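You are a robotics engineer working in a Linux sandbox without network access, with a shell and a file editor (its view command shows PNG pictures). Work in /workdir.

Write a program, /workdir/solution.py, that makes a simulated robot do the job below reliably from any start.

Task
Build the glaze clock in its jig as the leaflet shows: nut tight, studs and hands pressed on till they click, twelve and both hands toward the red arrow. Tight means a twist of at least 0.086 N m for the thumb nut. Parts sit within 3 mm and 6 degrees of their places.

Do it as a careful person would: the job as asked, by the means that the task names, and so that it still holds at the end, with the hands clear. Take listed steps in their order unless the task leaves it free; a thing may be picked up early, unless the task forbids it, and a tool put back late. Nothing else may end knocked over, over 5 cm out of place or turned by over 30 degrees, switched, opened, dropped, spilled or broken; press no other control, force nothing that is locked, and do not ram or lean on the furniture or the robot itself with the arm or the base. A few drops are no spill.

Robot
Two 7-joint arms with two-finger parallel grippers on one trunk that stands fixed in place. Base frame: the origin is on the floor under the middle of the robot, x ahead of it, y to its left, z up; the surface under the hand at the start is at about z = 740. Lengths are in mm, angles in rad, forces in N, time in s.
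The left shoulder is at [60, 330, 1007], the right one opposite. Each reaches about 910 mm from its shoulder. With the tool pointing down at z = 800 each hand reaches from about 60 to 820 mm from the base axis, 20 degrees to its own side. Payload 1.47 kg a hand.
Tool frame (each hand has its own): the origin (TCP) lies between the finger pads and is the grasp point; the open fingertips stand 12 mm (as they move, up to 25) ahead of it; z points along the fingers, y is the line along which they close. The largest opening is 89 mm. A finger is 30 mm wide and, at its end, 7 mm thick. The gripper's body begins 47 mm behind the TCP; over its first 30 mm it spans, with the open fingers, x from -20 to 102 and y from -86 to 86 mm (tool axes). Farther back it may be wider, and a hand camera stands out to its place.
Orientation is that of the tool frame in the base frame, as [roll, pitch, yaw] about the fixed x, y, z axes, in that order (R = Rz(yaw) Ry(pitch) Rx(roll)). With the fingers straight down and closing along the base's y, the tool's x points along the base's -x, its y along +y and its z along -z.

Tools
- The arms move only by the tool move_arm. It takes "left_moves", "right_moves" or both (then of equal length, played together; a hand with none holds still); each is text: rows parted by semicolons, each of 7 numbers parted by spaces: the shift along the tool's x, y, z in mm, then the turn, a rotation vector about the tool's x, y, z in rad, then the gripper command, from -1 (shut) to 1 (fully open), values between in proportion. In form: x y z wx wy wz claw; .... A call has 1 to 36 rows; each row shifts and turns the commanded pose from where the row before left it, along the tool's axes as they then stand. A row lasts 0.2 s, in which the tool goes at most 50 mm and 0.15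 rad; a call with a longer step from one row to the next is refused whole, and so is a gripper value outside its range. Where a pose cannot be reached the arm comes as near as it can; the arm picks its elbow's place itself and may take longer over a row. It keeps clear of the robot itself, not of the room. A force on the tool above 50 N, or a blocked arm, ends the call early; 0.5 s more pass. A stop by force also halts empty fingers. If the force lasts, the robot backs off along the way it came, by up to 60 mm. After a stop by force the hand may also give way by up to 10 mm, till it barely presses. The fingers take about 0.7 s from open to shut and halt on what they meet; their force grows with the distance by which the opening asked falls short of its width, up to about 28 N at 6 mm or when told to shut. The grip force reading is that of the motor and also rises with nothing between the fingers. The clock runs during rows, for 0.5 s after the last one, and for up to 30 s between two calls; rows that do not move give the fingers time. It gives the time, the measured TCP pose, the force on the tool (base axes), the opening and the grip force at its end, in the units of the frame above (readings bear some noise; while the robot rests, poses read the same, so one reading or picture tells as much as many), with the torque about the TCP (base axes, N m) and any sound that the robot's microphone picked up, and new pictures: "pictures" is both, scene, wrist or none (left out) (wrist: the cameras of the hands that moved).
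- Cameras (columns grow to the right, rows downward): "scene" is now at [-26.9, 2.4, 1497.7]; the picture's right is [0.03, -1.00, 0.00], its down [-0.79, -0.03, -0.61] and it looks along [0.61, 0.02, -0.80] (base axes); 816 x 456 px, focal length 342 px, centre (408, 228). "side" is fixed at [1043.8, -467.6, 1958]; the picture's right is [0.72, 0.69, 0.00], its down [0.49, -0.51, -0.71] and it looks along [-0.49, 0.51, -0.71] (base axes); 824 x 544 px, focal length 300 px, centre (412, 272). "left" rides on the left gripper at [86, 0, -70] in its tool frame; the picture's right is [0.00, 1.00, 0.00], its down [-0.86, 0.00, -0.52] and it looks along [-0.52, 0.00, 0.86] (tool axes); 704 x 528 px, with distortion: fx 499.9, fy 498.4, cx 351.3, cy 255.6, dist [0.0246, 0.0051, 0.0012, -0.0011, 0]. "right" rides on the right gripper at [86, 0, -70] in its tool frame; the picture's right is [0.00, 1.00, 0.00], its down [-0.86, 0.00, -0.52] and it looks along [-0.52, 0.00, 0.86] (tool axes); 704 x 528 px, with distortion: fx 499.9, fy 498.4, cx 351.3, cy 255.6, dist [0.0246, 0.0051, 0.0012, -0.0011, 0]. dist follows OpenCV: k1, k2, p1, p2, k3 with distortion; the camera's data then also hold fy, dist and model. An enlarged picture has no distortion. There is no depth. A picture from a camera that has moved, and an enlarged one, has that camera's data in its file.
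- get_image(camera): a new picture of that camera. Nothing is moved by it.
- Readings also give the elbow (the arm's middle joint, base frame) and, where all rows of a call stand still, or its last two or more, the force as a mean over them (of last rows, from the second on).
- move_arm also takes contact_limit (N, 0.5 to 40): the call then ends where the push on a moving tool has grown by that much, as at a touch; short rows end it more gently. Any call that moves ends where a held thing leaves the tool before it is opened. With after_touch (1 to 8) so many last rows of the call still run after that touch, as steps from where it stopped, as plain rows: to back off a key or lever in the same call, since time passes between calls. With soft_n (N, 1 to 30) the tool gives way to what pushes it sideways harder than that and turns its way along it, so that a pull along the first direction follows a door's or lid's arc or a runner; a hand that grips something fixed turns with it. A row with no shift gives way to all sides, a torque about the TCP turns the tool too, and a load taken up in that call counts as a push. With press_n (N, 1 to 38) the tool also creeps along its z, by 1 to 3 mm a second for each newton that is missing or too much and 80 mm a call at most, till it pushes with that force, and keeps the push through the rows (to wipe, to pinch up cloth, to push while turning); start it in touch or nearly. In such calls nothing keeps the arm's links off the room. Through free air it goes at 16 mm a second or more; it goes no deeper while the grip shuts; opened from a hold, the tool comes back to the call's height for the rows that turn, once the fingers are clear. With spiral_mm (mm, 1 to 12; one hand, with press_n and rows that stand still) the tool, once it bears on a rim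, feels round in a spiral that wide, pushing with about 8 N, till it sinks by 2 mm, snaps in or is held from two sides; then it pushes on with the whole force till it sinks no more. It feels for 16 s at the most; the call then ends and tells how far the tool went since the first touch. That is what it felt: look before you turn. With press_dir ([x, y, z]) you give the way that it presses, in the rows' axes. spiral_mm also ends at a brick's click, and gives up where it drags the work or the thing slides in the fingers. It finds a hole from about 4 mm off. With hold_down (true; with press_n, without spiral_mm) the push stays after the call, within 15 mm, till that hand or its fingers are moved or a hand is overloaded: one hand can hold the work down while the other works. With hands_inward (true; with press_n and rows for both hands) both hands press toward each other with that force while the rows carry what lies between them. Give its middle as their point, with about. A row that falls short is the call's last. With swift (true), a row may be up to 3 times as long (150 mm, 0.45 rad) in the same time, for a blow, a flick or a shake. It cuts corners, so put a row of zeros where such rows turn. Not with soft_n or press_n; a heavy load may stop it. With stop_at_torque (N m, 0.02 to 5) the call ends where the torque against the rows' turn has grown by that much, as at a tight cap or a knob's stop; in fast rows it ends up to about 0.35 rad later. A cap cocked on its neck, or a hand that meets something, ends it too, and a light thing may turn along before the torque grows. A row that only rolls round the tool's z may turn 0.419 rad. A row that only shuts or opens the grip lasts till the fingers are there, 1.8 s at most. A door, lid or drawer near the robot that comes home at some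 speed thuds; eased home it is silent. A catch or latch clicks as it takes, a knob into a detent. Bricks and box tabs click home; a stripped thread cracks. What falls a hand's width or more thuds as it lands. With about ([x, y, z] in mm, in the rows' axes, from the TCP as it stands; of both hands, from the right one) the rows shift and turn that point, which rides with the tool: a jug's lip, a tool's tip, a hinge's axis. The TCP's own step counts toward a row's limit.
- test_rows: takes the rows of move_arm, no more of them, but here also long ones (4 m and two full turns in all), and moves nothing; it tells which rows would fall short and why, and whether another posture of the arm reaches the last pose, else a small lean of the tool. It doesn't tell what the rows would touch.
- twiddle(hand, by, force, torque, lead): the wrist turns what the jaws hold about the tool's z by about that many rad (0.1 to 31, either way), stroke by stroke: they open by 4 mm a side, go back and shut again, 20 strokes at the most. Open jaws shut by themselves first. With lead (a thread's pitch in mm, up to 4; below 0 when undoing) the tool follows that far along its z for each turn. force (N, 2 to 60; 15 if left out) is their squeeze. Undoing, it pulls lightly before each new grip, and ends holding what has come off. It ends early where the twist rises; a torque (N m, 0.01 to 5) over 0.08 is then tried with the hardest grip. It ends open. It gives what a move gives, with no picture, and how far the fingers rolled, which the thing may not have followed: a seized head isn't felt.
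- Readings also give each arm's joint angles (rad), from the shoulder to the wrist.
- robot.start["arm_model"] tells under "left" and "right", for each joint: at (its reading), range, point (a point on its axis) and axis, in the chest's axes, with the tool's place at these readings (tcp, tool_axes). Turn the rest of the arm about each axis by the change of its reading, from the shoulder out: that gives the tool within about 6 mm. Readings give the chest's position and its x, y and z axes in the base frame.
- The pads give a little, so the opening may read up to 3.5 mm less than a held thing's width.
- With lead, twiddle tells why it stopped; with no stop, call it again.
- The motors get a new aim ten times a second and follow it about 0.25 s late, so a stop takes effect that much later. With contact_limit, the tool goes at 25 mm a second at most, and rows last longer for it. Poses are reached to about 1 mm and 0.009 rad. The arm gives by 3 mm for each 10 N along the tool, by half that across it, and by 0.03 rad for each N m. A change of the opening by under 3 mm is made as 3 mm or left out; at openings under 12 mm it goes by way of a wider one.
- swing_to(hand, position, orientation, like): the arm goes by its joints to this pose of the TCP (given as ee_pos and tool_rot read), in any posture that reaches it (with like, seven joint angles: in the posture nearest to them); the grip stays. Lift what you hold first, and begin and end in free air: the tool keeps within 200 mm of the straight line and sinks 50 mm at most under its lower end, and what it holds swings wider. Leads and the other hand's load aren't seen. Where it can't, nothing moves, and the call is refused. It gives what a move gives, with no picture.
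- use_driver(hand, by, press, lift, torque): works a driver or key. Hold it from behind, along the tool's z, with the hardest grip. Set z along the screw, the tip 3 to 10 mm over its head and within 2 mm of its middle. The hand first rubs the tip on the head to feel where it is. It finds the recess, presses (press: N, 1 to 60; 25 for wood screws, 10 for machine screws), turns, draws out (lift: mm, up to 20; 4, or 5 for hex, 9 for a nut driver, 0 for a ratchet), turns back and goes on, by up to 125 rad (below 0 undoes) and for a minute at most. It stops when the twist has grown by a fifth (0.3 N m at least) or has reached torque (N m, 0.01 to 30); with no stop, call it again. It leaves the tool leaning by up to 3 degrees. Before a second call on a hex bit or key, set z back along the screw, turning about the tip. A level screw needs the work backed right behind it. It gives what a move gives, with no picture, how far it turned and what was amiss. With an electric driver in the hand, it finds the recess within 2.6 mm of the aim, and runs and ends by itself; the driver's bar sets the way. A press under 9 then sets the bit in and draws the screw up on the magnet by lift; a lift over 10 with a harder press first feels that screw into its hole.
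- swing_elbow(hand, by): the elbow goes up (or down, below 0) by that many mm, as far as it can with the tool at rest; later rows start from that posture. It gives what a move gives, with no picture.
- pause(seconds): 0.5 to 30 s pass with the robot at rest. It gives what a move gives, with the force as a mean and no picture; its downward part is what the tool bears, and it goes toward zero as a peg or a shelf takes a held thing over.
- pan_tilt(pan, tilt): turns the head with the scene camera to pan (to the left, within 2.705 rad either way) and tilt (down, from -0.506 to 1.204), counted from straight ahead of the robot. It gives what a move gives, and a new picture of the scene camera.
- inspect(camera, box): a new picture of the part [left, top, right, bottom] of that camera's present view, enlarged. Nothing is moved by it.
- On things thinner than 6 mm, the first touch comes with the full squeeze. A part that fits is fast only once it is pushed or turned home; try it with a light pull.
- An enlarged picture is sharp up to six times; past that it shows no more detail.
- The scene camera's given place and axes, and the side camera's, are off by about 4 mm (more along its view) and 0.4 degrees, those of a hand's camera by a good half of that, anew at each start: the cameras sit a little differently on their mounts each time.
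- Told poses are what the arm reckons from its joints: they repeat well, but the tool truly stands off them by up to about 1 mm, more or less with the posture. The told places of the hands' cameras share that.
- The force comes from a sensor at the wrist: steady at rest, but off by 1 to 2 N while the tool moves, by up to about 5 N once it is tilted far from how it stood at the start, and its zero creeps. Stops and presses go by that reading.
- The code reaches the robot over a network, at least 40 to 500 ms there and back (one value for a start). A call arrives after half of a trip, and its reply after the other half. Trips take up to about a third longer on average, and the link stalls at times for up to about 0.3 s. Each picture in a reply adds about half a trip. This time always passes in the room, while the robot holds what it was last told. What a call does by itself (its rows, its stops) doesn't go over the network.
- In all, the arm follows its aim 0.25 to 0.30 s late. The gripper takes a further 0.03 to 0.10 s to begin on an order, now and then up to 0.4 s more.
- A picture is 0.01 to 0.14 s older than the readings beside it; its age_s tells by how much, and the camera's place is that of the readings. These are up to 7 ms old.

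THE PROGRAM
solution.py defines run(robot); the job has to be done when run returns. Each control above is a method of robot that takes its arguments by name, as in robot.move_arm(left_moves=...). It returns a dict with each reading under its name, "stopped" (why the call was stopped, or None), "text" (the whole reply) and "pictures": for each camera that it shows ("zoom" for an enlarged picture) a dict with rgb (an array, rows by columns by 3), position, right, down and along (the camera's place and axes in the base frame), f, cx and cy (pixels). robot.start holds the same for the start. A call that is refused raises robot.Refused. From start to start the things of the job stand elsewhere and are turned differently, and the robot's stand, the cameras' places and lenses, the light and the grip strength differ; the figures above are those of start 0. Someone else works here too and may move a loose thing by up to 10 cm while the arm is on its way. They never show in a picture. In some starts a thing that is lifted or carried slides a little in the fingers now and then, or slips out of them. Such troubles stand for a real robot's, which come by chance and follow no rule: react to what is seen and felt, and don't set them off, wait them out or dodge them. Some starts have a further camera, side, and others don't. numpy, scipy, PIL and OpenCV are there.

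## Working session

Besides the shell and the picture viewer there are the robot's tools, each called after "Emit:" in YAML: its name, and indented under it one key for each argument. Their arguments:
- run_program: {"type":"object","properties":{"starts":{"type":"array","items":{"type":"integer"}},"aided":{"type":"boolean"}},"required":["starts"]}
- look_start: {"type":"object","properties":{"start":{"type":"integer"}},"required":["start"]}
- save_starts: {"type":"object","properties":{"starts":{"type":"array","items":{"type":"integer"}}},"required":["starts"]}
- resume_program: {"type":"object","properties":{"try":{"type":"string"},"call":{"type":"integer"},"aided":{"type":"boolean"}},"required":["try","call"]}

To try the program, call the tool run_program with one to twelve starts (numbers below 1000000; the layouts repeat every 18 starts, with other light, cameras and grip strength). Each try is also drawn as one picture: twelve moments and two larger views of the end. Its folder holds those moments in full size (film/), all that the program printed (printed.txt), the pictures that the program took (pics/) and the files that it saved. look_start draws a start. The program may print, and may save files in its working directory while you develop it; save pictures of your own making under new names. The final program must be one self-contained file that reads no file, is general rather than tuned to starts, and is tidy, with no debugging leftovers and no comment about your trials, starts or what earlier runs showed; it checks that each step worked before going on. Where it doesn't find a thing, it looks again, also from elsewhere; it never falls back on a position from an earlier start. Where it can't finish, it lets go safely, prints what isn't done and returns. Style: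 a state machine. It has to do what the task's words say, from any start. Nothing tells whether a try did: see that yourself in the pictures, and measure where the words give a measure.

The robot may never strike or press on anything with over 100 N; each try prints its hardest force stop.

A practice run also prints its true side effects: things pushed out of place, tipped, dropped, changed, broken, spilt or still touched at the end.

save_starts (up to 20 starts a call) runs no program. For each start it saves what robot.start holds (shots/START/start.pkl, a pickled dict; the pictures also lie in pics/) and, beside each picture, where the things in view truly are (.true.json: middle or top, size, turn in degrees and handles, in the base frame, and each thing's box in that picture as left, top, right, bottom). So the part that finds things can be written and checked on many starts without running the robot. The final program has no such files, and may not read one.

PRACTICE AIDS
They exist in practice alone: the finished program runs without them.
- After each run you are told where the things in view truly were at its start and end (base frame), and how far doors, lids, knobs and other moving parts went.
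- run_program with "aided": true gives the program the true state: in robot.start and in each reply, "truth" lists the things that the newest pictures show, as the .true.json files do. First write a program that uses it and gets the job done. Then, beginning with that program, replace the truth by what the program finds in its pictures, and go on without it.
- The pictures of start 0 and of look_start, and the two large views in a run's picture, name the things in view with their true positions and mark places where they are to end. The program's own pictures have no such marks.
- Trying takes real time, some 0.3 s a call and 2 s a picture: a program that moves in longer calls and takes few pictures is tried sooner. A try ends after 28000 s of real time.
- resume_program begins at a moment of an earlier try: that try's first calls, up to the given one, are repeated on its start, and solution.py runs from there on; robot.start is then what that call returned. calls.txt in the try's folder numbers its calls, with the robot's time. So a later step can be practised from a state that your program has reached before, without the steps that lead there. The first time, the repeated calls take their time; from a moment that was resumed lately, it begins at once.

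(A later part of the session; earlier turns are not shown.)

```bash
cd /workdir && ls && wc -l src/*.py && cat build.sh && grep -n "def nudge" -A75 src/75_handling.py
```

```text
__pycache__
build.sh
dev
pics
runs
shots
solution.py
src
start0
view
    17 src/00_head.py
   157 src/10_geometry.py
   231 src/20_views.py
   173 src/25_colours.py
    71 src/30_calibration.py
   452 src/40_parts.py
   221 src/50_bench.py
   353 src/60_arm.py
   204 src/70_crew.py
   349 src/75_handling.py
   565 src/80_job.py
  2793 total
#!/bin/bash
# ./build.sh [dev files] -> dev/lib.py and a logging solution.py; ./build.sh final -> the plain solution.py
cd /workdir; cat src/[0-9]*.py > dev/lib.py
if [ "$1" = final ]; then grep -v '^ *note(' dev/lib.py > solution.py
else cat dev/lib.py dev/tail.py "$@" > solution.py; fi
python -m py_compile solution.py
274:    def nudge(self, part):
275-        """Rolls or drags a small part toward open ground, with the shut fingertips on its back."""
276-        bench, frame = self.bench, self.bench[part]
277-        points = apply(frame, part.bulk)
278-        top = points[points[:, 2] > points[:, 2].max() - 0.5].mean(0)
279-        middle = bench.on_floor(points.mean(0)) + STUD_RADIUS * Z
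280-        ways = []
281-        for arm, yaw, side in product(self.arms, all_yaws(15), (1, -1)):
282-            tool, way = fingers_at(top, yaw + (side < 0) * math.pi, SHUT, along=9 * side), toward(yaw)
283-            room = bench.clearance(middle + np.outer((4, 10, 20, NUDGE), way), (part,))
284-            if (middle + NUDGE * way)[0] > bench.area()[0][0] + 25:
285-                ways.append((strain(arm, tool) + 25 * (way @ frame[:3, 2]) ** 2
286-                             - np.minimum(room, 30).mean(), arm, tool, way))
287-        for _, arm, tool, way in sorted(ways, key=lambda way: way[0]):
288-            if all(arm.reaches(end) and self.room(end, SHUT, (part, *bench.loose_studs())) > 1
289-                   for end in (tool, shifted(tool, NUDGE * way))):
290-                self.travel(arm, lifted(tool, 30), SHUT)
291-                arm.move(lifted(tool, 9), step=CAREFUL)
292-                arm.feel_to(lifted(tool, -3), 2)
293-                note(f"      nudge from {np.round(middle)} along {np.round(way, 2)} axis {np.round(frame[:3, 2], 2)} top at {arm.tool[2, 3] - tool[2, 3]:.1f}")
294-                arm.press(3)
295-                arm.feel_to(shifted(arm.aim, NUDGE * way), 8)
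296-                note(f"      ends at {arm.tool[2, 3] - tool[2, 3]:.1f}")
297-                arm.back_off(45 * Z)
298-                bench[part] = shifted(frame, NUDGE / 2 * way)
299-                return
300-        raise Setback(f"the {part.name} is hemmed in")
301-
302-    def free_spots(self, near, picker):
303-        """Open places on the table where the picker can take a small part, the best first."""
304-        jig = self.bench[JIG]
305-        spots = at_height(grid(150, 420, 14) + jig[:2, 3] - (15, 0), TABLE_Z + 5)
306-        room = np.minimum(self.bench.clearance(spots),
307-                          np.linalg.norm(spots[:, :2] - jig[:2, 3], axis=1) - RIM_OUTSIDE - 8)
308-        for barred in self.barred_spots:
309-            room[np.linalg.norm(spots - barred, axis=1) < 70] = 0
310-        reach, *parked = (np.linalg.norm((spots - point)[:, :2], axis=1) for point in
311-                          (picker.chain.shoulder, picker.parking, picker.other_parking))
312-        cost = (np.linalg.norm(spots - near, axis=1) / 100 + np.maximum(56 - room, 0) / 4
313-                + np.maximum(np.abs(reach - 500) - 160, 0) / 5
314-                + np.maximum(280 - np.minimum(*parked), 0) / 5)
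315-        return spots[np.argsort(cost)[:60]]
316-
317-    def lay_aside(self, arm, picker):
318-        """Lays a stud on its side, or a fitting upright, in an open place that suits the picker."""
319-        load, part = arm.load, arm.load.part
320-        bulk, axis = apply(load.held, part.bulk), load.held[:3, 2]
321-        body = np.concatenate([bulk, hand_points(load.width)])
322-
323-        def awkwardness(pitch):
324-            up = pointing_down(0, pitch)[2]
325-            drop = (bulk @ up).min() - (body @ up).min()
326-            wrong = max(abs(up @ axis) - 0.2, 0) if part in STUDS else 2 * angle_between(up, axis)
327-            return 4 * wrong + drop / 5 + 0.7 * abs(pitch)
328-
329-        pitch = min(np.arange(-0.52, 0.95, 0.13), key=awkwardness)
330-        lowest = ((body - place(load.held)) @ pointing_down(0, pitch)[2]).min()
331-        for spot in self.free_spots(place(load.source), picker):
332-            ways = []
333-            for yaw in wrap(all_yaws(20)):
334-                rotation = pointing_down(yaw_of(arm.aim) + yaw, pitch)
335-                tool = pose(at_height(spot, TABLE_Z + 0.6 - lowest) - rotation @ place(load.held),
336-                            rotation)
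337-                again = (peg_grip(picker, tool @ load.held, TABLE_Z).tool if part in STUDS else
338-                         fingers_at(spot, yaw_of(tool @ load.held), load.width))
339-                ways.append((0.3 * abs(yaw) + strain(arm, tool)
340-                             + 3 * max(abs(picker.posture(again)[1]) - 1.9, 0), tool, again))
341-            for _, tool, again in sorted(ways, key=lambda way: way[0])[:8]:
342-                if (min(self.room(tool, load.width + 6), self.room(again, 24)) > 5
343-                        and all(hand.reaches(lifted(stance, up), 20) for up in (0, 60)
344-                                for hand, stance in ((arm, tool), (picker, again)))):
345-                    self.barred_spots.append(spot)
346-                    self.lay_down(arm, tool, 22 + load.margin, 6)
347-                    self.barred_spots.pop()
348-                    return
349-        raise Setback(f"there is no room to lay the {part.name} down")
```

```bash
cd /workdir && cat src/00_head.py src/10_geometry.py src/20_views.py
```

```text
"""Builds the glaze clock in its jig, as a state machine.

Lengths are in mm and angles in rad.  A pose is a 4 x 4 matrix in the base frame.
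"""
import copy
import math
from collections import Counter
from contextlib import suppress
from dataclasses import dataclass
from enum import Enum, auto
from itertools import combinations, product

import cv2
import numpy as np
from scipy.optimize import linear_sum_assignment
from scipy.spatial.transform import Rotation

# --------------------------------------------------------------------------
# Geometry
# --------------------------------------------------------------------------

X, Y, Z = np.eye(3)


def unit(v):
    v = np.asarray(v, float)
    return v / np.maximum(np.linalg.norm(v, axis=-1, keepdims=True), 1e-12)


def wrap(angle):
    return (angle + math.pi) % math.tau - math.pi


def turn(vector):
    """The rotation matrix of a rotation vector."""
    return cv2.Rodrigues(np.asarray(vector, float))[0]


def turn_vector(matrix):
    return Rotation.from_matrix(matrix).as_rotvec()


def turn_onto(a, b):
    """The least rotation that takes direction a to direction b."""
    axis = np.cross(a, b)
    return turn(unit(axis) * math.atan2(np.linalg.norm(axis), np.dot(a, b)))


def angle_between(a, b):
    return math.acos(np.clip(unit(a) @ unit(b), -1, 1))


def heading(v):
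    return math.atan2(v[1], v[0])


def toward(angle):
    return np.array([math.cos(angle), math.sin(angle), 0.0])


def pose(position=(0, 0, 0), rotation=np.eye(3)):
    matrix = np.eye(4)
    matrix[:3, :3], matrix[:3, 3] = rotation, position
    return matrix


def flat_pose(position, yaw):
    return pose(position, turn(yaw * Z))


def inverse(frame):
    return pose(-frame[:3, :3].T @ frame[:3, 3], frame[:3, :3].T)


def apply(frame, points):
    return np.asarray(points, float) @ frame[:3, :3].T + frame[:3, 3]


def place(frame):
    return frame[:3, 3].copy()


def yaw_of(frame):
    return heading(frame[:3, 0])


def shifted(frame, by):
    return pose(frame[:3, 3] + by, frame[:3, :3])


def lifted(frame, by):
    return shifted(frame, by * Z)


def upright(frame):
    return flat_pose(place(frame), yaw_of(frame))


def toppled(frame):
    return frame[2, 2] < 0.7


def flat_distance(a, b):
    return math.hypot(a[0] - b[0], a[1] - b[1])


def lies_near(frame, other, distance, angle):
    off = inverse(other) @ frame
    return np.linalg.norm(place(off)) < distance and np.linalg.norm(turn_vector(off[:3, :3])) < angle


def pointing_down(yaw, pitch=0.0):
    """Tool axes with the camera's side toward yaw; a pitch swings the fingers to that side."""
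    return turn(yaw * Z) @ np.diag([1.0, -1.0, -1.0]) @ turn(pitch * Y)


def grid(half_x, half_y, step):
    spans = [np.linspace(-half, half, int(2 * half / step) + 2) for half in (half_x, half_y)]
    return np.stack(np.meshgrid(*spans), -1).reshape(-1, 2)


def border(half_x, half_y, step):
    points = grid(half_x, half_y, step)
    return points[(np.abs(points) > np.array([half_x, half_y]) - 0.1).any(1)]


def at_height(points, z):
    points = np.asarray(points, float)[..., :2]
    return np.concatenate([points, np.full_like(points[..., :1], z)], -1)


def ring(radius, count, centre=(0, 0, 0)):
    angle = (np.arange(count) + 0.5) * math.tau / count
    return np.asarray(centre, float) + radius * np.c_[np.cos(angle), np.sin(angle), 0 * angle]


def turned_points(profile, count=32):
    """Points on a turned part whose profile lists (radius, height)."""
    return np.concatenate([ring(radius, count, height * Z) for radius, height in profile])


@dataclass
class Solid:
    """A prism with rounded corners along the z of its frame; a cylinder is one, too."""
    frame: np.ndarray
    half_x: float
    half_y: float
    corner: float
    low: float
    high: float
    bore: float = -math.inf

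    def distance(self, points):
        local = apply(inverse(self.frame), points)
        x = np.abs(local[..., 0]) - self.half_x + self.corner
        y = np.abs(local[..., 1]) - self.half_y + self.corner
        across = (np.hypot(np.maximum(x, 0), np.maximum(y, 0))
                  + np.minimum(np.maximum(x, y), 0) - self.corner)
        across = np.maximum(across, self.bore - np.hypot(local[..., 0], local[..., 1]))
        along = np.maximum(local[..., 2] - self.high, self.low - local[..., 2])
        return (np.hypot(np.maximum(across, 0), np.maximum(along, 0))
                + np.minimum(np.maximum(across, along), 0))

    def hull(self, margin=0.0):
        x, y = self.half_x - self.corner, self.half_y - self.corner
        centres = {(i * x, j * y, z) for i in (-1, 1) for j in (-1, 1) for z in (self.low, self.high)}
        return apply(self.frame, np.concatenate([ring(self.corner + margin, 16, centre)
                                                 for centre in sorted(centres)]))


def cylinder(frame, radius, low, high, bore=-math.inf):
    return Solid(frame, radius, radius, radius, low, high, bore)



# --------------------------------------------------------------------------
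# Pictures, and fitting outlines to them
# --------------------------------------------------------------------------

def told_camera(picture):
    axes = np.array([picture["right"], picture["down"], picture["along"]], float).T
    return pose(picture["position"], Rotation.from_matrix(axes).as_matrix())


class View:
    """A picture with its camera, its white balance, and the solids known to hide parts of it."""

    def __init__(self, picture, camera=None, gain=1.0):
        self.rgb = np.ascontiguousarray(picture["rgb"], np.uint8)
        self.smooth = cv2.GaussianBlur(self.rgb.astype(np.float32), (0, 0), 1.0)
        self.camera = told_camera(picture) if camera is None else camera
        self.gain = gain
        self.focal = np.array([picture["f"], picture.get("fy", picture["f"])], float)
        self.centre = np.array([picture["cx"], picture["cy"]], float)
        self.lens = np.array(picture.get("dist", np.zeros(5)), float)
        self.size = np.array(self.rgb.shape[1::-1])
        self.clear = np.zeros(self.rgb.shape[:2], np.uint8)
        self.clear[3:-3, 3:-3] = 1

    def project(self, points):
        local = apply(inverse(self.camera), points)
        plane = np.clip(local[..., :2] / np.maximum(local[..., 2:], 1.0), -4, 4)
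        return self._bend(plane) * self.focal + self.centre

    def _bend(self, plane):
        if not self.lens.any():
            return plane
        k1, k2, p1, p2, k3 = self.lens
        x, y = plane[..., 0], plane[..., 1]
        r2 = x * x + y * y
        gain = 1 + r2 * (k1 + r2 * (k2 + r2 * k3))
        return np.stack([x * gain + 2 * p1 * x * y + p2 * (r2 + 2 * x * x),
                         y * gain + p1 * (r2 + 2 * y * y) + 2 * p2 * x * y], -1)

    def ray(self, pixels):
        bent = (np.asarray(pixels, float) - self.centre) / self.focal
        plane = bent
        for _ in range(4):
            plane = plane + bent - self._bend(plane)
        return np.concatenate([plane, np.ones_like(plane[..., :1])], -1) @ self.camera[:3, :3].T

    def poses_from(self, points, pixels):
        """The poses of a thing that bring these three points of it to these pixels."""
        rays = self.ray(pixels) @ self.camera[:3, :3]
        _, turns, shifts = cv2.solveP3P(points, rays[:, :2].copy(), np.eye(3), None,
                                        cv2.SOLVEPNP_AP3P)
        return [self.camera @ pose(shift[:, 0], turn(vector))
                for vector, shift in zip(turns, shifts) if np.isfinite(shift).all()]

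    def slide(self, points, z):
        """Moves points along their lines of sight to that height."""
        eye = place(self.camera)
        rays = np.asarray(points, float) - eye
        return eye + rays * ((z - eye[2]) / rays[..., 2:])

    def scale(self, point):
        """Pixels to a millimetre at that point."""
        return self.focal[0] / max(apply(inverse(self.camera), point)[2], 1.0)

    def hide(self, points):
        """Marks the pixels behind the convex hull of these points as not to be used."""
        hull = cv2.convexHull(np.clip(self.project(points), -9999, 9999).astype(np.int32))
        cv2.fillConvexPoly(self.clear, hull, 0)

    def less(self, solids):
        """A copy of this view in which these solids hide what lies behind them."""
        view = copy.copy(self)
        view.clear = self.clear.copy()
        for solid in solids:
            view.hide(solid.hull(1.0))
        return view

    def shows(self, pixels):
        return self.sample(pixels, self.clear) > 0

    def sample(self, pixels, image=None):
        """Interpolates the smoothed picture, or another of its size, at these pixels."""
        image = self.smooth if image is None else image
        flat = (pixels.reshape(-1, 2) - 0.5).astype(np.float32)
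        count = len(flat)
        grid = np.concatenate([flat, np.zeros((1024 - count % 1024, 2), np.float32)])
        values = cv2.remap(image, grid.reshape(-1, 1024, 2), None, cv2.INTER_LINEAR,
                           borderMode=cv2.BORDER_REPLICATE)
        return values.reshape(len(grid), -1)[:count].reshape(pixels.shape[:-1] + image.shape[2:])

    def balanced(self, pixels):
        """The true colours at these pixels; what is burnt out counts as white."""
        raw = self.sample(pixels)
        burnt = np.clip((raw.min(-1, keepdims=True) - 212) / 30, 0, 1)
        colours = raw * self.gain
        return (1 - burnt) * colours + burnt * raw * np.max(self.gain)

    def colours(self, points):
        return self.balanced(self.project(points))


def line(start, end, count):
    """An outline is a pair of arrays: its points, and its direction at each."""
    start, end = np.array(start, float), np.array(end, float)
    return np.linspace(start, end, count), np.tile(unit(end - start), (count, 1))


def circle(centre, radius, count=24):
    return ring(radius, count, centre), np.cross(Z, ring(1, count))


def joined(outlines):
    return tuple(np.concatenate(part) for part in zip(*outlines))


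def chosen(outline, keep):
    return outline[0][keep], outline[1][keep]


def hull_outline(eye, points, spacing):
    """The silhouette of the convex hull of these points, in even steps."""
    sight = unit(points.mean(0) - eye)
    across = unit(np.cross(sight, Z if abs(sight[2]) < 0.9 else X))
    local = (points - eye) @ np.c_[across, np.cross(sight, across), sight]
    flat = local[:, :2] / local[:, 2:] * local[:, 2].mean()
    order = cv2.convexHull(np.float32(flat), returnPoints=False)[:, 0]
    order = np.append(order, order[0])
    run = np.r_[0, np.cumsum(np.linalg.norm(np.diff(flat[order], axis=0), axis=1))]
    stops = np.arange(spacing / 2, run[-1], spacing)

    def at(distances):
        return np.stack([np.interp(distances, run, points[order, i]) for i in range(3)], 1)

    return at(stops), unit(at(stops + 0.2) - at(stops - 0.2))


def behind(points, eye, radius, low, high):
    """Which points an upright cylinder about the origin hides from the eye."""
    steps = np.linspace(0.3, 2 * radius + high - low, 24)[:, None]
    probes = points[:, None] + unit(eye - points)[:, None] * steps
    return np.any((np.hypot(probes[..., 0], probes[..., 1]) < radius)
                  & (probes[..., 2] > low) & (probes[..., 2] < high), 1)


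def outline_pixels(view, frame, outline):
    """Where an outline falls in the picture, and the unit normals to it there."""
    points, directions = outline
    pixels = view.project(apply(frame, points))
    along = unit(view.project(apply(frame, points + 0.05 * directions)) - pixels)
    return pixels, np.c_[along[:, 1], -along[:, 0]]


def find_edges(view, pixels, normals, reach):
    """Offsets along the normals to the nearest strong change of colour, and its strength."""
    step = 0.5
    offsets = np.arange(-reach - 1.5, reach + 1.6, step)
    profile = view.sample(pixels[:, None] + offsets[None, :, None] * normals[:, None])
    change = np.linalg.norm(profile[:, 4:] - profile[:, :-4], axis=2)
    offsets = offsets[2:-2]
    peak = (change[:, 1:-1] >= change[:, :-2]) & (change[:, 1:-1] > change[:, 2:])
    merit = np.sqrt(change[:, 1:-1]) * peak * np.exp(-0.5 * (offsets[1:-1] / reach) ** 2)
    best, rows = merit.argmax(1) + 1, np.arange(len(pixels))
    before, top, after = change[rows, best - 1], change[rows, best], change[rows, best + 1]
    fine = 0.5 * (before - after) / np.minimum(before - 2 * top + after, -1e-6)
    return offsets[best] + step * np.clip(fine, -1, 1), top * (merit.max(1) > 0)


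@dataclass
class Fit:
    frame: np.ndarray
    share: float          # the part of the outline in view that lies on edges
    seen: int             # the number of outline points in view
    closeness: float = 0.0        # like share, but each point counts less the further off it lies


def best_fit(fits):
    return max(fits, key=lambda fit: fit.share, default=Fit(None, 0.0, 0))


def nudged(frame, change, axes):
    return pose(place(frame) + axes @ change[:3], turn(axes @ change[3:]) @ frame[:3, :3])


def edge_equations(view, frame, outline, reach, free, axes):
    """For each outline point in view: mm to its edge, their rates of change, trust, pixel size."""
    outline = outline(apply(inverse(frame), place(view.camera)))
    pixels, normals = outline_pixels(view, frame, outline)
    keep = view.shows(pixels)
    if keep.sum() < 3:
        return np.zeros(0), np.zeros((0, len(free))), np.zeros(0), np.zeros(0)
    points, pixels, normals = outline[0][keep], pixels[keep], normals[keep]
    scale = view.scale(apply(frame, points.mean(0)))
    offsets, strength = find_edges(view, pixels, normals, max(reach * scale, 1.5))
    slopes = [np.sum(normals * (view.project(apply(nudged(frame, step, axes), points)) - pixels), 1)
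              for step in 1e-4 * np.eye(6)[free]]
    return (offsets / scale, np.stack(slopes, 1) / (1e-4 * scale),
            np.clip((strength - 3) / 10, 0, 1), np.full(len(points), 1 / scale))


def fit_outline(views, frame, outline, spread, reaches, tolerance=0.3, axes=None):
    """Moves a frame till its outline lies on the edges of the pictures.

    outline(eye) gives the outline in the frame's own axes, spread the doubt about its three
    shifts and three turns along these or other axes (0 fixes one), and reaches how far to
    search in each round.
    """
    axes = frame[:3, :3] if axes is None else axes
    spread = np.array(spread, float)
    free = np.flatnonzero(spread > 0)
    prior = 1 / spread[free] ** 2
    total = np.zeros(6)
    fit = Fit(frame, 0.0, 0)
    for reach in reaches:
        offsets, slopes, trust, pixel = joined(
            [edge_equations(view, fit.frame, outline, reach, free, axes) for view in views])
        if len(offsets) < 8:
            return Fit(frame, 0.0, len(offsets))
        noise = np.maximum(0.25 * reach, 0.5 * pixel)
        change = np.zeros(len(free))
        for width in (4.0, 2.5, 1.5, 1.0, 1.0):
            miss = (offsets - slopes @ change) / (width * noise)
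            weight = trust / (1 + miss ** 2) ** 2 / noise ** 2 * min(1.0, 40 / len(offsets))
            change = np.linalg.solve(slopes.T @ (slopes * weight[:, None]) + np.diag(prior),
                                     slopes.T @ (weight * offsets) - prior * total[free])
        total[free] += change
        miss = np.abs(offsets - slopes @ change) / np.maximum(tolerance, pixel) + (trust <= 0.3)
        fit = Fit(nudged(frame, total, axes), float(np.mean(miss < 1)), len(offsets),
                  float(np.mean(np.maximum(1 - miss, 0))))
    return fit
```

```bash
cd /workdir && cat src/25_colours.py src/30_calibration.py src/50_bench.py
```

```text
# --------------------------------------------------------------------------
# Colours, and finding things by them in a plan view
# --------------------------------------------------------------------------

HOURS = ("red", "orange", "yellow", "green", "teal", "blue",
         "purple", "pink", "white", "tan", "brown", "black")
TABLE_COLOUR = np.array([0.36, 0.50, 0.61])

# Hue (degrees), saturation and log brightness, then how much each of the three varies.
PAINTS = {
    "red": (9, .79, -.6, 5, .15, .4), "orange": (33, .79, -.3, 4, .12, .25),
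    "yellow": (50, .78, -.25, 4, .13, .3), "green": (131, .35, -.6, 14, .10, .3),
    "teal": (178, .62, -.72, 6, .18, .35), "blue": (215, .70, -.7, 3, .14, .4),
    "purple": (264, .28, -.4, 10, .06, .3), "pink": (-1, .31, -.3, 8, .07, .3),
    "white": (90, .04, -.15, 60, .05, .25), "tan": (45, .34, -.33, 4, .07, .3),
    "brown": (28, .62, -.95, 5, .17, .3), "black": (45, .2, -1.7, 40, .22, .4),
    "table": (206, .41, -.5, 3, .06, .2), "shadow": (205, .45, -.9, 5, .09, .35),
    "smear": (202, .24, -.35, 6, .09, .18),
    "brass": (46, .80, -.55, 5, .15, .5), "wood": (44, .40, -.15, 8, .14, .4),
    "grey": (90, .04, -.45, 60, .08, .35), "case": (200, .08, -1.5, 60, .14, .55),
}
BACKGROUND = ("table", "shadow", "smear")


def table_gain(picture):
    """The gains that give the blue table in this picture its true colour."""
    rgb = picture["rgb"][::4, ::4].reshape(-1, 3).astype(float)
    ratio = (rgb[:, 0] + 12) / (rgb[:, 2] + 12)
    blue = (ratio > 0.4) & (ratio < 0.86) & (rgb.mean(1) > 55) & (rgb[:, 1] > rgb[:, 0])
    if blue.mean() < 0.03:
        return None
    return TABLE_COLOUR / np.median(rgb[blue], 0)


class Tones:
    """Tells how well each of many balanced colours agrees with a paint."""

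    def __init__(self, colours):
        hsv = cv2.cvtColor(np.float32(colours).reshape(-1, 1, 3), cv2.COLOR_RGB2HSV)
        hue, saturation, value = np.moveaxis(hsv.reshape(np.shape(colours)), -1, 0)
        self.a, self.b = saturation * np.cos(np.radians(hue)), saturation * np.sin(np.radians(hue))
        self.brightness = np.log(value + 0.03)
        self.known = {}

    def like(self, paint):
        if paint not in self.known:
            hue, saturation, brightness, by_hue, by_saturation, by_brightness = PAINTS[paint]
            cos, sin = math.cos(math.radians(hue)), math.sin(math.radians(hue))
            across = (self.b * cos - self.a * sin) / (0.02 + saturation * math.radians(by_hue))
            along = (self.a * cos + self.b * sin - saturation) / by_saturation
            light = (self.brightness - brightness) / by_brightness
            self.known[paint] = np.exp(-0.5 * (across ** 2 + along ** 2 + light ** 2))
            if paint in ("black", "case"):
                self.known[paint] += np.clip((-1.45 - self.brightness) / 0.4, 0, 1)
        return self.known[paint]

    def chance(self, paint, rivals=BACKGROUND):
        """The chance that a colour is this paint, and neither a rival nor something unknown."""
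        others = sum(self.like(rival) for rival in rivals if rival != paint)
        return self.like(paint) / (self.like(paint) + others + 0.01)

    def bare_table(self):
        table = sum(self.like(paint) for paint in BACKGROUND)
        return table / (table + self.like("blue") + self.like("white") + 0.003)


def hour_layer(tones, colour):
    """The chance that a colour is that hour's, and neither another hour's nor the table's."""
    own = 3 * tones.like(colour)
    rivals = sum(tones.like(paint) for paint in HOURS + BACKGROUND if paint != colour)
    return own / (own + rivals + 0.02)


class Plan:
    """Pictures laid onto a level plane; rows run along x and columns along y."""

    def __init__(self, views, low, high, z, cell):
        self.views, self.low, self.cell = views, np.array([low[0], low[1], z], float), cell
        x, y = np.meshgrid(np.arange(low[0], high[0], cell), np.arange(low[1], high[1], cell),
                           indexing="ij")
        self.points = np.dstack([x, y, np.full_like(x, z)]).astype(float)
        colours = np.zeros(self.points.shape, np.float32)
        self.seen = np.zeros(x.shape, bool)
        for view in views:
            pixels = view.project(self.points)
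            fresh = view.shows(pixels) & ~self.seen
            colours[fresh] = view.balanced(pixels[fresh])
            self.seen |= fresh
        self.tones = Tones(colours)

    @classmethod
    def around(cls, views, centre, half, cell=1.0):
        return cls(views, centre[:2] - half, centre[:2] + half, centre[2], cell)

    def index(self, points):
        cells = np.rint((np.asarray(points)[..., :2] - self.low[:2]) / self.cell).astype(int)
        cells = np.clip(cells, 0, np.array(self.seen.shape) - 1)
        return cells[..., 0], cells[..., 1]

    def layer(self, name):
        """How much each cell looks like a paint, like bare table, dark, or like some side of a hand."""
        if name == "table":
            return self.tones.bare_table() * self.seen
        if name == "dark":
            return np.clip((-1.0 - self.tones.brightness) / 0.3, 0, 1) * self.seen
        if name == "hand":
            return self.seen * np.maximum(*(self.tones.chance(paint, (*BACKGROUND, "white", "wood"))
                                            for paint in ("case", "brass")))
        return self.tones.chance(name) * self.seen

    def disc_mean(self, layer, radius):
        span = np.arange(-math.ceil(radius / self.cell), math.ceil(radius / self.cell) + 1)
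        disc = np.float32(np.hypot(*np.meshgrid(span, span)) * self.cell <= radius)
        return cv2.filter2D(np.float32(layer), -1, disc / disc.sum(),
                            borderType=cv2.BORDER_CONSTANT)

    def spots(self, layer, inner, gap, outer):
        """Scores round spots: the mean within inner, less the mean from gap to outer."""
        ring = (self.disc_mean(layer, outer) * outer ** 2
                - self.disc_mean(layer, gap) * gap ** 2) / (outer ** 2 - gap ** 2)
        return self.disc_mean(layer, inner) - ring

    def peaks(self, score, count, apart):
        score, found = score.copy(), []
        for _ in range(count):
            best = np.unravel_index(score.argmax(), score.shape)
            found.append((self.points[best].copy(), float(score[best])))
            score[np.linalg.norm(self.points - self.points[best], axis=2) < apart] = -9
        return found

    def covered(self, points):
        """The cells that the convex hull of these points stands on or hides."""
        points = np.concatenate([self.views[0].slide(points, self.low[2]), points])
        cells = np.rint((points[:, 1::-1] - self.low[1::-1]) / self.cell).astype(np.int32)
        mask = np.zeros(self.seen.shape, np.uint8)
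        return cv2.fillConvexPoly(mask, cv2.convexHull(cells), 1) > 0

    def near(self, point, radius):
        """The cells that lie within that distance of a point."""
        return np.linalg.norm((self.points - point)[..., :2], axis=-1) < radius

    def match(self, template, yaws, blur, allowed=True):
        """The level pose and the score (1 at best) with which a template suits the plan best.

        A template lists (layer, points, weight): the mean of the layer over those points counts
        with that weight.
        """
        pad = int(max(np.hypot(*np.transpose(points)[:2]).max()
                      for _, points, _ in template) / self.cell) + 2
        layers = [np.pad(cv2.GaussianBlur(np.float32(self.layer(name)), (0, 0), blur / self.cell),
                         pad) for name, _, _ in template]
        rows, columns = self.seen.shape
        full = sum(max(weight, 0) for _, _, weight in template)
        best = None, -9.0
        for yaw in yaws:
            score = np.zeros((rows, columns), np.float32)
            for layer, (_, points, weight) in zip(layers, template):
                cells = np.asarray(points, float)[:, :2] @ turn(yaw * Z)[:2, :2].T / self.cell
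                total = np.zeros_like(score)
                for row, column in np.rint(cells).astype(int) + pad:
                    total += layer[row:row + rows, column:column + columns]
                score += weight / full / len(points) * total
            score = np.where(allowed, score, -9)
            at = np.unravel_index(score.argmax(), score.shape)
            if score[at] > best[1]:
                best = flat_pose(self.points[at], yaw), float(score[at])
        return best


def all_yaws(degrees):
    return np.radians(np.arange(0, 360, degrees))

# --------------------------------------------------------------------------
# The gripper, and where its camera really sits
# --------------------------------------------------------------------------

FULL_OPENING = 89.0
FINGER_HALF_WIDTH = 16.0
FINGER_THICKNESS = 7.0
CAMERA_LOOK = math.asin(0.5172)
NOMINAL_MOUNT = pose((85.65, 0, -70.3), turn(-CAMERA_LOOK * Y) @ turn(math.pi / 2 * Z))


def tip_ahead(opening):
    """How far the fingertips stand ahead of the TCP at this opening."""
    return math.sqrt(55.0 ** 2 - (opening / 2 - 9.0) ** 2) - 30.0


def finger_corners(opening, side):
    """Points in the tool frame whose convex hull holds one finger."""
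    return np.array([(x, side * (opening / 2 + out), tip_ahead(opening) - back)
                     for x in (-FINGER_HALF_WIDTH, FINGER_HALF_WIDTH)
                     for out, back in ((0, 0), (FINGER_THICKNESS, 0), (0, 60), (24, 60))])


def hand_points(opening, fine=True):
    """Points on the fingers, the gripper's body, its camera and the wrist, in the tool frame."""
    tip, inner = tip_ahead(opening), opening / 2
    across = np.linspace(-FINGER_HALF_WIDTH, FINGER_HALF_WIDTH, 9 if fine else 3)
    points = [(x, side * (inner + out), tip) for side in (-1, 1) for x in across
              for out in (0, FINGER_THICKNESS / 2, FINGER_THICKNESS)]
    points += [(x, side * (inner + out), tip - back) for side in (-1, 1) for x in across[::2]
               for back in ((4, 8, 13, 20, 30, 45) if fine else (45,))
               for out in (0, FINGER_THICKNESS + 0.2 * back)]
    points += [(x, side * (inner + 42), z) for side in (-1, 1) for x in (-20, 20) for z in (-47, -80)]
    points += [(x, y, z) for x in (70, 103) for y in (-22, 22) for z in (-47, -90)]
    points += [(-70, y, z) for y in (-20, 20) for z in (-85, -150)]
    points += [55 * toward(yaw) + z * Z for yaw in np.arange(8) * math.tau / 8
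               for z in (-77, -170, -280)]
    return np.array(points)


def finger_outline(side):
    """The straight edges of a fully open finger, as its own camera sees them."""
    pad, back = side * FULL_OPENING / 2, side * (FULL_OPENING / 2 + 6.46)
    return joined([line((-9.5, pad, 10.8), (11.5, pad, 10.8), 14),
                   line((-14.5, pad, 5), (-14.5, pad, -9), 12),
                   line((16.5, back, 7), (16.5, back, -3), 12),
                   line((14, pad + side * 3.5, 11.8), (14, pad + side * 6, 11.8), 5)])


def find_mount(picture):
    """The camera's pose in the tool frame, from a picture of the open fingers."""
    view = View(picture, NOMINAL_MOUNT)
    shade = np.log(view.smooth.max(2) + 10)
    shifts = np.stack(np.meshgrid(*[np.arange(-28.0, 29.0)] * 2), -1).reshape(-1, 1, 2)
    found = []
    for side in (-1, 1):
        pixels, normals = outline_pixels(view, np.eye(4), finger_outline(side))
        contrast = (view.sample(pixels + shifts + 1.5 * normals, shade)
                    - view.sample(pixels + shifts - 1.5 * normals, shade))
        shift = shifts[np.minimum(np.abs(contrast), 0.8).mean(1).argmax()]
        found.append((finger_outline(side)[0][26:], pixels[26:] + shift))
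    points, pixels = joined(found)
    across = np.eye(3) - np.einsum("ni,nj->nij", *[unit(view.ray(pixels))] * 2)
    eye = np.linalg.solve(across.sum(0), np.einsum("nij,nj->i", across, points))
    view.camera = pose(eye, NOMINAL_MOUNT[:3, :3])
    both = joined([finger_outline(-1), finger_outline(1)])
    fit = fit_outline([view], np.eye(4), lambda _: both, [2, 2, 2, .004, .004, .004],
                      [0.8, 0.5, 0.3, 0.3], tolerance=0.15)
    return inverse(fit.frame) @ view.camera, fit.share


# --------------------------------------------------------------------------
# What lies where on the bench
# --------------------------------------------------------------------------

WORK_LOW, WORK_HIGH = np.array([-228.0, -530.0]), np.array([230.0, 530.0])   # from the jig
LEAFLET_HEIGHT = 268.0


class Leaflets:
    """The tall cards behind the work, by the ground that they cover or hide."""

    def __init__(self, plan, taken):
        free = cv2.morphologyEx(np.uint8((plan.layer("table") > 0.5) | taken), cv2.MORPH_OPEN,
                                np.ones((5, 5), np.uint8))
        _, labels, stats, _ = cv2.connectedComponentsWithStats(free)
        table = labels == 1 + stats[1:, cv2.CC_STAT_AREA].argmax()
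        beyond = np.cumsum(table[::-1], axis=0)[::-1] == 0
        beyond[:len(beyond) // 2] = False
        beyond = cv2.morphologyEx(np.uint8(beyond), cv2.MORPH_OPEN, np.ones((1, 19), np.uint8))
        self.plan = plan
        self.depth = plan.cell * (cv2.distanceTransform(beyond, cv2.DIST_L2, 5)
                                  - cv2.distanceTransform(1 - beyond, cv2.DIST_L2, 5))

    def distance(self, points):
        """They stand on thin feet and lean, so a thing may come a little way over their edges."""
        height = points[..., 2] - TABLE_Z
        over = np.minimum.reduce([6 * np.maximum(height - 1.5, 0), 11 + 0.3 * height,
                                  36 + 0.4 * np.abs(height - LEAFLET_HEIGHT)])
        points = points - np.minimum(over, 60)[..., None] * X
        outside = np.maximum(points[..., 0] - self.plan.points[-1, 0, 0], 0)
        return -self.depth[self.plan.index(points)] - outside


class Bench:
    """The last known frame of every thing that no hand holds, and the room that they leave."""

    def __init__(self):
        self.frames = {}
        self.fitted = []
        self.leaflets = None
        self.shaft = np.zeros(3)          # where it comes through the dial, in the face's frame

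    def __getitem__(self, thing):
        return self.frames[thing]

    def __setitem__(self, thing, frame):
        self.frames[thing] = frame

    def solids_of(self, things):
        return [solid for thing in things for solid in thing.solids(self[thing])]

    def solids(self, without=()):
        return self.solids_of(thing for thing in self.frames if thing not in without)

    def loose_studs(self):
        return [stud for stud in STUDS if stud not in self.fitted]

    def area(self):
        return self[JIG][:2, 3] + WORK_LOW, self[JIG][:2, 3] + WORK_HIGH

    def clearance(self, points, without=()):
        """The distance of each point from the nearest thing, the table itself aside."""
        room = np.full(points.shape[:-1], 60.0)
        flat = points.reshape(-1, 3)
        low, high = flat.min(0), flat.max(0)
        for solid in self.solids(without):
            outside = np.maximum(np.maximum(low - place(solid.frame), place(solid.frame) - high), 0)
            if np.linalg.norm(outside) < math.hypot(solid.half_x, solid.half_y) + 80:
                room = np.minimum(room, solid.distance(points))
        return room if self.leaflets is None else np.minimum(room, self.leaflets.distance(points))

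    def side_room(self, tool):
        """How far the wrist stays from the furniture that stands beside the table."""
        return WORK_HIGH[1] - 15 - abs(apply(tool, -280 * Z)[1] - self[JIG][1, 3])

    def cover(self, plan, without=(), above=TABLE_Z, margin=1.0):
        """The cells of a plan that things higher than that stand on or hide."""
        taken = np.zeros(plan.seen.shape, bool)
        for solid in self.solids(without):
            hull = solid.hull(margin)
            if hull[:, 2].max() > above + 1:
                taken |= plan.covered(hull)
        return taken

    def floors(self):
        """What a loose part may lie on: the table (None), a board or the dial."""
        return [None] + [thing for thing in (*BOARDS, FACE) if thing in self.frames]

    def floor_height(self, floor):
        return TABLE_Z if floor is None else self[floor][2, 3]

    def floor_under(self, point):
        under = [floor for floor in self.floors()[1:] if self.floor_height(floor) < point[2] and
                 floor.solids(self[floor])[0].distance(at_height(point, self[floor][2, 3] - 3)) < 0]
        return max(under, key=self.floor_height, default=None)

    def on_floor(self, point):
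        return at_height(point, self.floor_height(self.floor_under(point + Z)))

    def lies_on_floor(self, part):
        """As against sitting level on a post or on the shaft."""
        frame = self[part]
        return frame[2, 2] < 0.99 or frame[2, 3] < self.on_floor(place(frame))[2] + 1

    def post(self, fitting):
        """Its frame as it sits on its post on the tray."""
        return self[TRAY] @ pose((POST_X, POST_YS[FITTINGS.index(fitting)], POST_HEIGHT))

    def seat(self, part):
        """Where a part belongs."""
        if part is MOVEMENT:
            return place(self[JIG])
        if part is FACE:
            return place(self[MOVEMENT]) + (CASE_HEIGHT + DIAL_THICKNESS) * Z
        return apply(self[FACE], part.hole if part in STUDS else self.shaft + part.seat * Z)

    def first_touch(self, part):
        """How high over its seat a part may first meet something on its way down."""
        if part is MOVEMENT:
            return POCKET_DEPTH
        if part in STUDS:
            return PEG_LENGTH + 1
        return self[MOVEMENT][2, 3] + PIN_TOP - self.seat(part)[2] + DIAL_THICKNESS * (part is FACE)

    def yaw_error(self, part):
        return wrap(yaw_of(self[part]) - yaw_of(self[JIG]))

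    def within(self, plan, floor):
        """The cells of a plan that lie over that floor."""
        if floor is not None:
            level = at_height(plan.points, self.floor_height(floor) - 3)
            return floor.solids(self[floor])[0].distance(level) < 0
        low, high = self.area()
        return (np.all((plan.points[..., :2] > low) & (plan.points[..., :2] < high), -1)
                & (self.leaflets.distance(at_height(plan.points, TABLE_Z)) > -18))

    def ground(self, plan, floor, part):
        """The cells of a plan where that floor lies open to view, but for loose studs and a part."""
        hidden = self.cover(plan, (part, floor, *self.loose_studs()), self.floor_height(floor))
        if floor is FACE and part is WASHER:          # which the rings on the dial look much like
            for hole in apply(self[FACE], HOLES):
                hidden |= plan.near(hole, 7)
        return self.within(plan, floor) & ~hidden

    def spot_studs(self, views, low, high, floor):
        plan = Plan(views, low, high, self.floor_height(floor) + STUD_RADIUS, 1.5)
        possible = plan.disc_mean(plan.seen, 13) > 0.9
        if floor is None:
            possible &= plan.disc_mean(plan.layer("table"), 24) > 0.12
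            possible &= self.leaflets.distance(plan.points) > 0
        return spot_studs(plan, self.loose_studs(), self.ground(plan, floor, None), possible)

    def take_stock(self, views):
        """Notes roughly where the loose parts lie, from far pictures."""
        for fitting in FITTINGS:
            self[fitting] = self.post(fitting)
        self.map_leaflets(views)
        for part in (FACE, MOVEMENT):
            frame = part.spot(views, *self.area(), TABLE_Z,
                              lambda plan: self.ground(plan, None, part))
            if frame is not None:
                self[part] = frame
                self.map_leaflets(views)
        for stud, spot, merit in self.spot_studs(views, *self.area(), None):
            note(f"stud {stud.name} {np.round(spot)} {merit:.2f}")
            if merit > 0.5:
                self[stud] = pose(spot - STUD_MIDDLE)

    def map_leaflets(self, views):
        plan = Plan(views, *self.area(), TABLE_Z + 1, 2)
        self.leaflets = Leaflets(plan, self.cover(plan, STUDS))

    def see_studs(self, view, centre, half, floor=None, wanted=None):
        """Notes the loose studs that a near picture shows, but gives the sighting of a wanted one."""
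        sighting = Sighting()
        for stud, spot, merit in self.spot_studs([view], centre[:2] - half, centre[:2] + half, floor):
            known = stud in self.frames
            expected = known and flat_distance(spot, place(self[stud])) < 25
            if stud is not wanted and floor is not None:
                continue
            if merit > (0.35 if expected or stud is wanted else 0.85 if known else 0.7):
                frame, score = stud.fit(view, spot, self.floor_height(floor))
                note(f"      saw {stud.name} {np.round(place(frame), 1)} axis {np.round(frame[:3, 2], 2)} merit {merit:.2f} score {score:.2f}")
                if score > 0.9 and stud is wanted:
                    sighting = Sighting(frame, merit + min(score - 1.1, 0.4) / 2)
                elif score > 0.9:
                    self[stud] = frame
        return sighting

    def measure_fitting(self, view, part, frame):
        """Over the tray it counts as sitting on a post, unless it clearly lies lower or elsewhere."""
        seen = part.measure(view, frame)
        if self.floor_under(place(frame) + Z) is not TRAY:
            return seen
        post, half = self.post(part), part.height / 2 * Z
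        middle = view.slide(apply(frame, half), apply(post, half)[2])
        on_post = part.measure(view, flat_pose(middle - half, yaw_of(frame)))
        likely = not toppled(frame) or flat_distance(place(on_post.frame), place(post)) < 4
        return on_post if likely and on_post.merit > seen.merit - 0.15 else seen

    def see_on(self, floor, view, part, centre, half):
        if part in STUDS:
            return self.see_studs(view, centre, half, floor, part)
        frame = part.spot([view], centre[:2] - half, centre[:2] + half, self.floor_height(floor),
                          lambda plan: self.ground(plan, floor, part))
        return Sighting() if frame is None else self.measure_fitting(view, part, frame)

    def see(self, view, part, centre, half):
        """The best sighting of a loose part in a near picture, on the table or else on a thing."""
        if part is FACE:
            return FACE.see(view)
        if part is MOVEMENT:
            frame = part.spot([view], centre[:2] - half, centre[:2] + half, TABLE_Z,
                              lambda plan: self.within(plan, None))
            return Sighting() if frame is None else part.measure(view, frame)
        best = self.see_on(None, view, part, centre, half)
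        for floor in self.floors()[1:]:
            if best.merit < 0.5 and floor.solids(self[floor])[0].distance(centre) < half:
                best = surest([best, self.see_on(floor, view, part, centre, half)])
        return best
```

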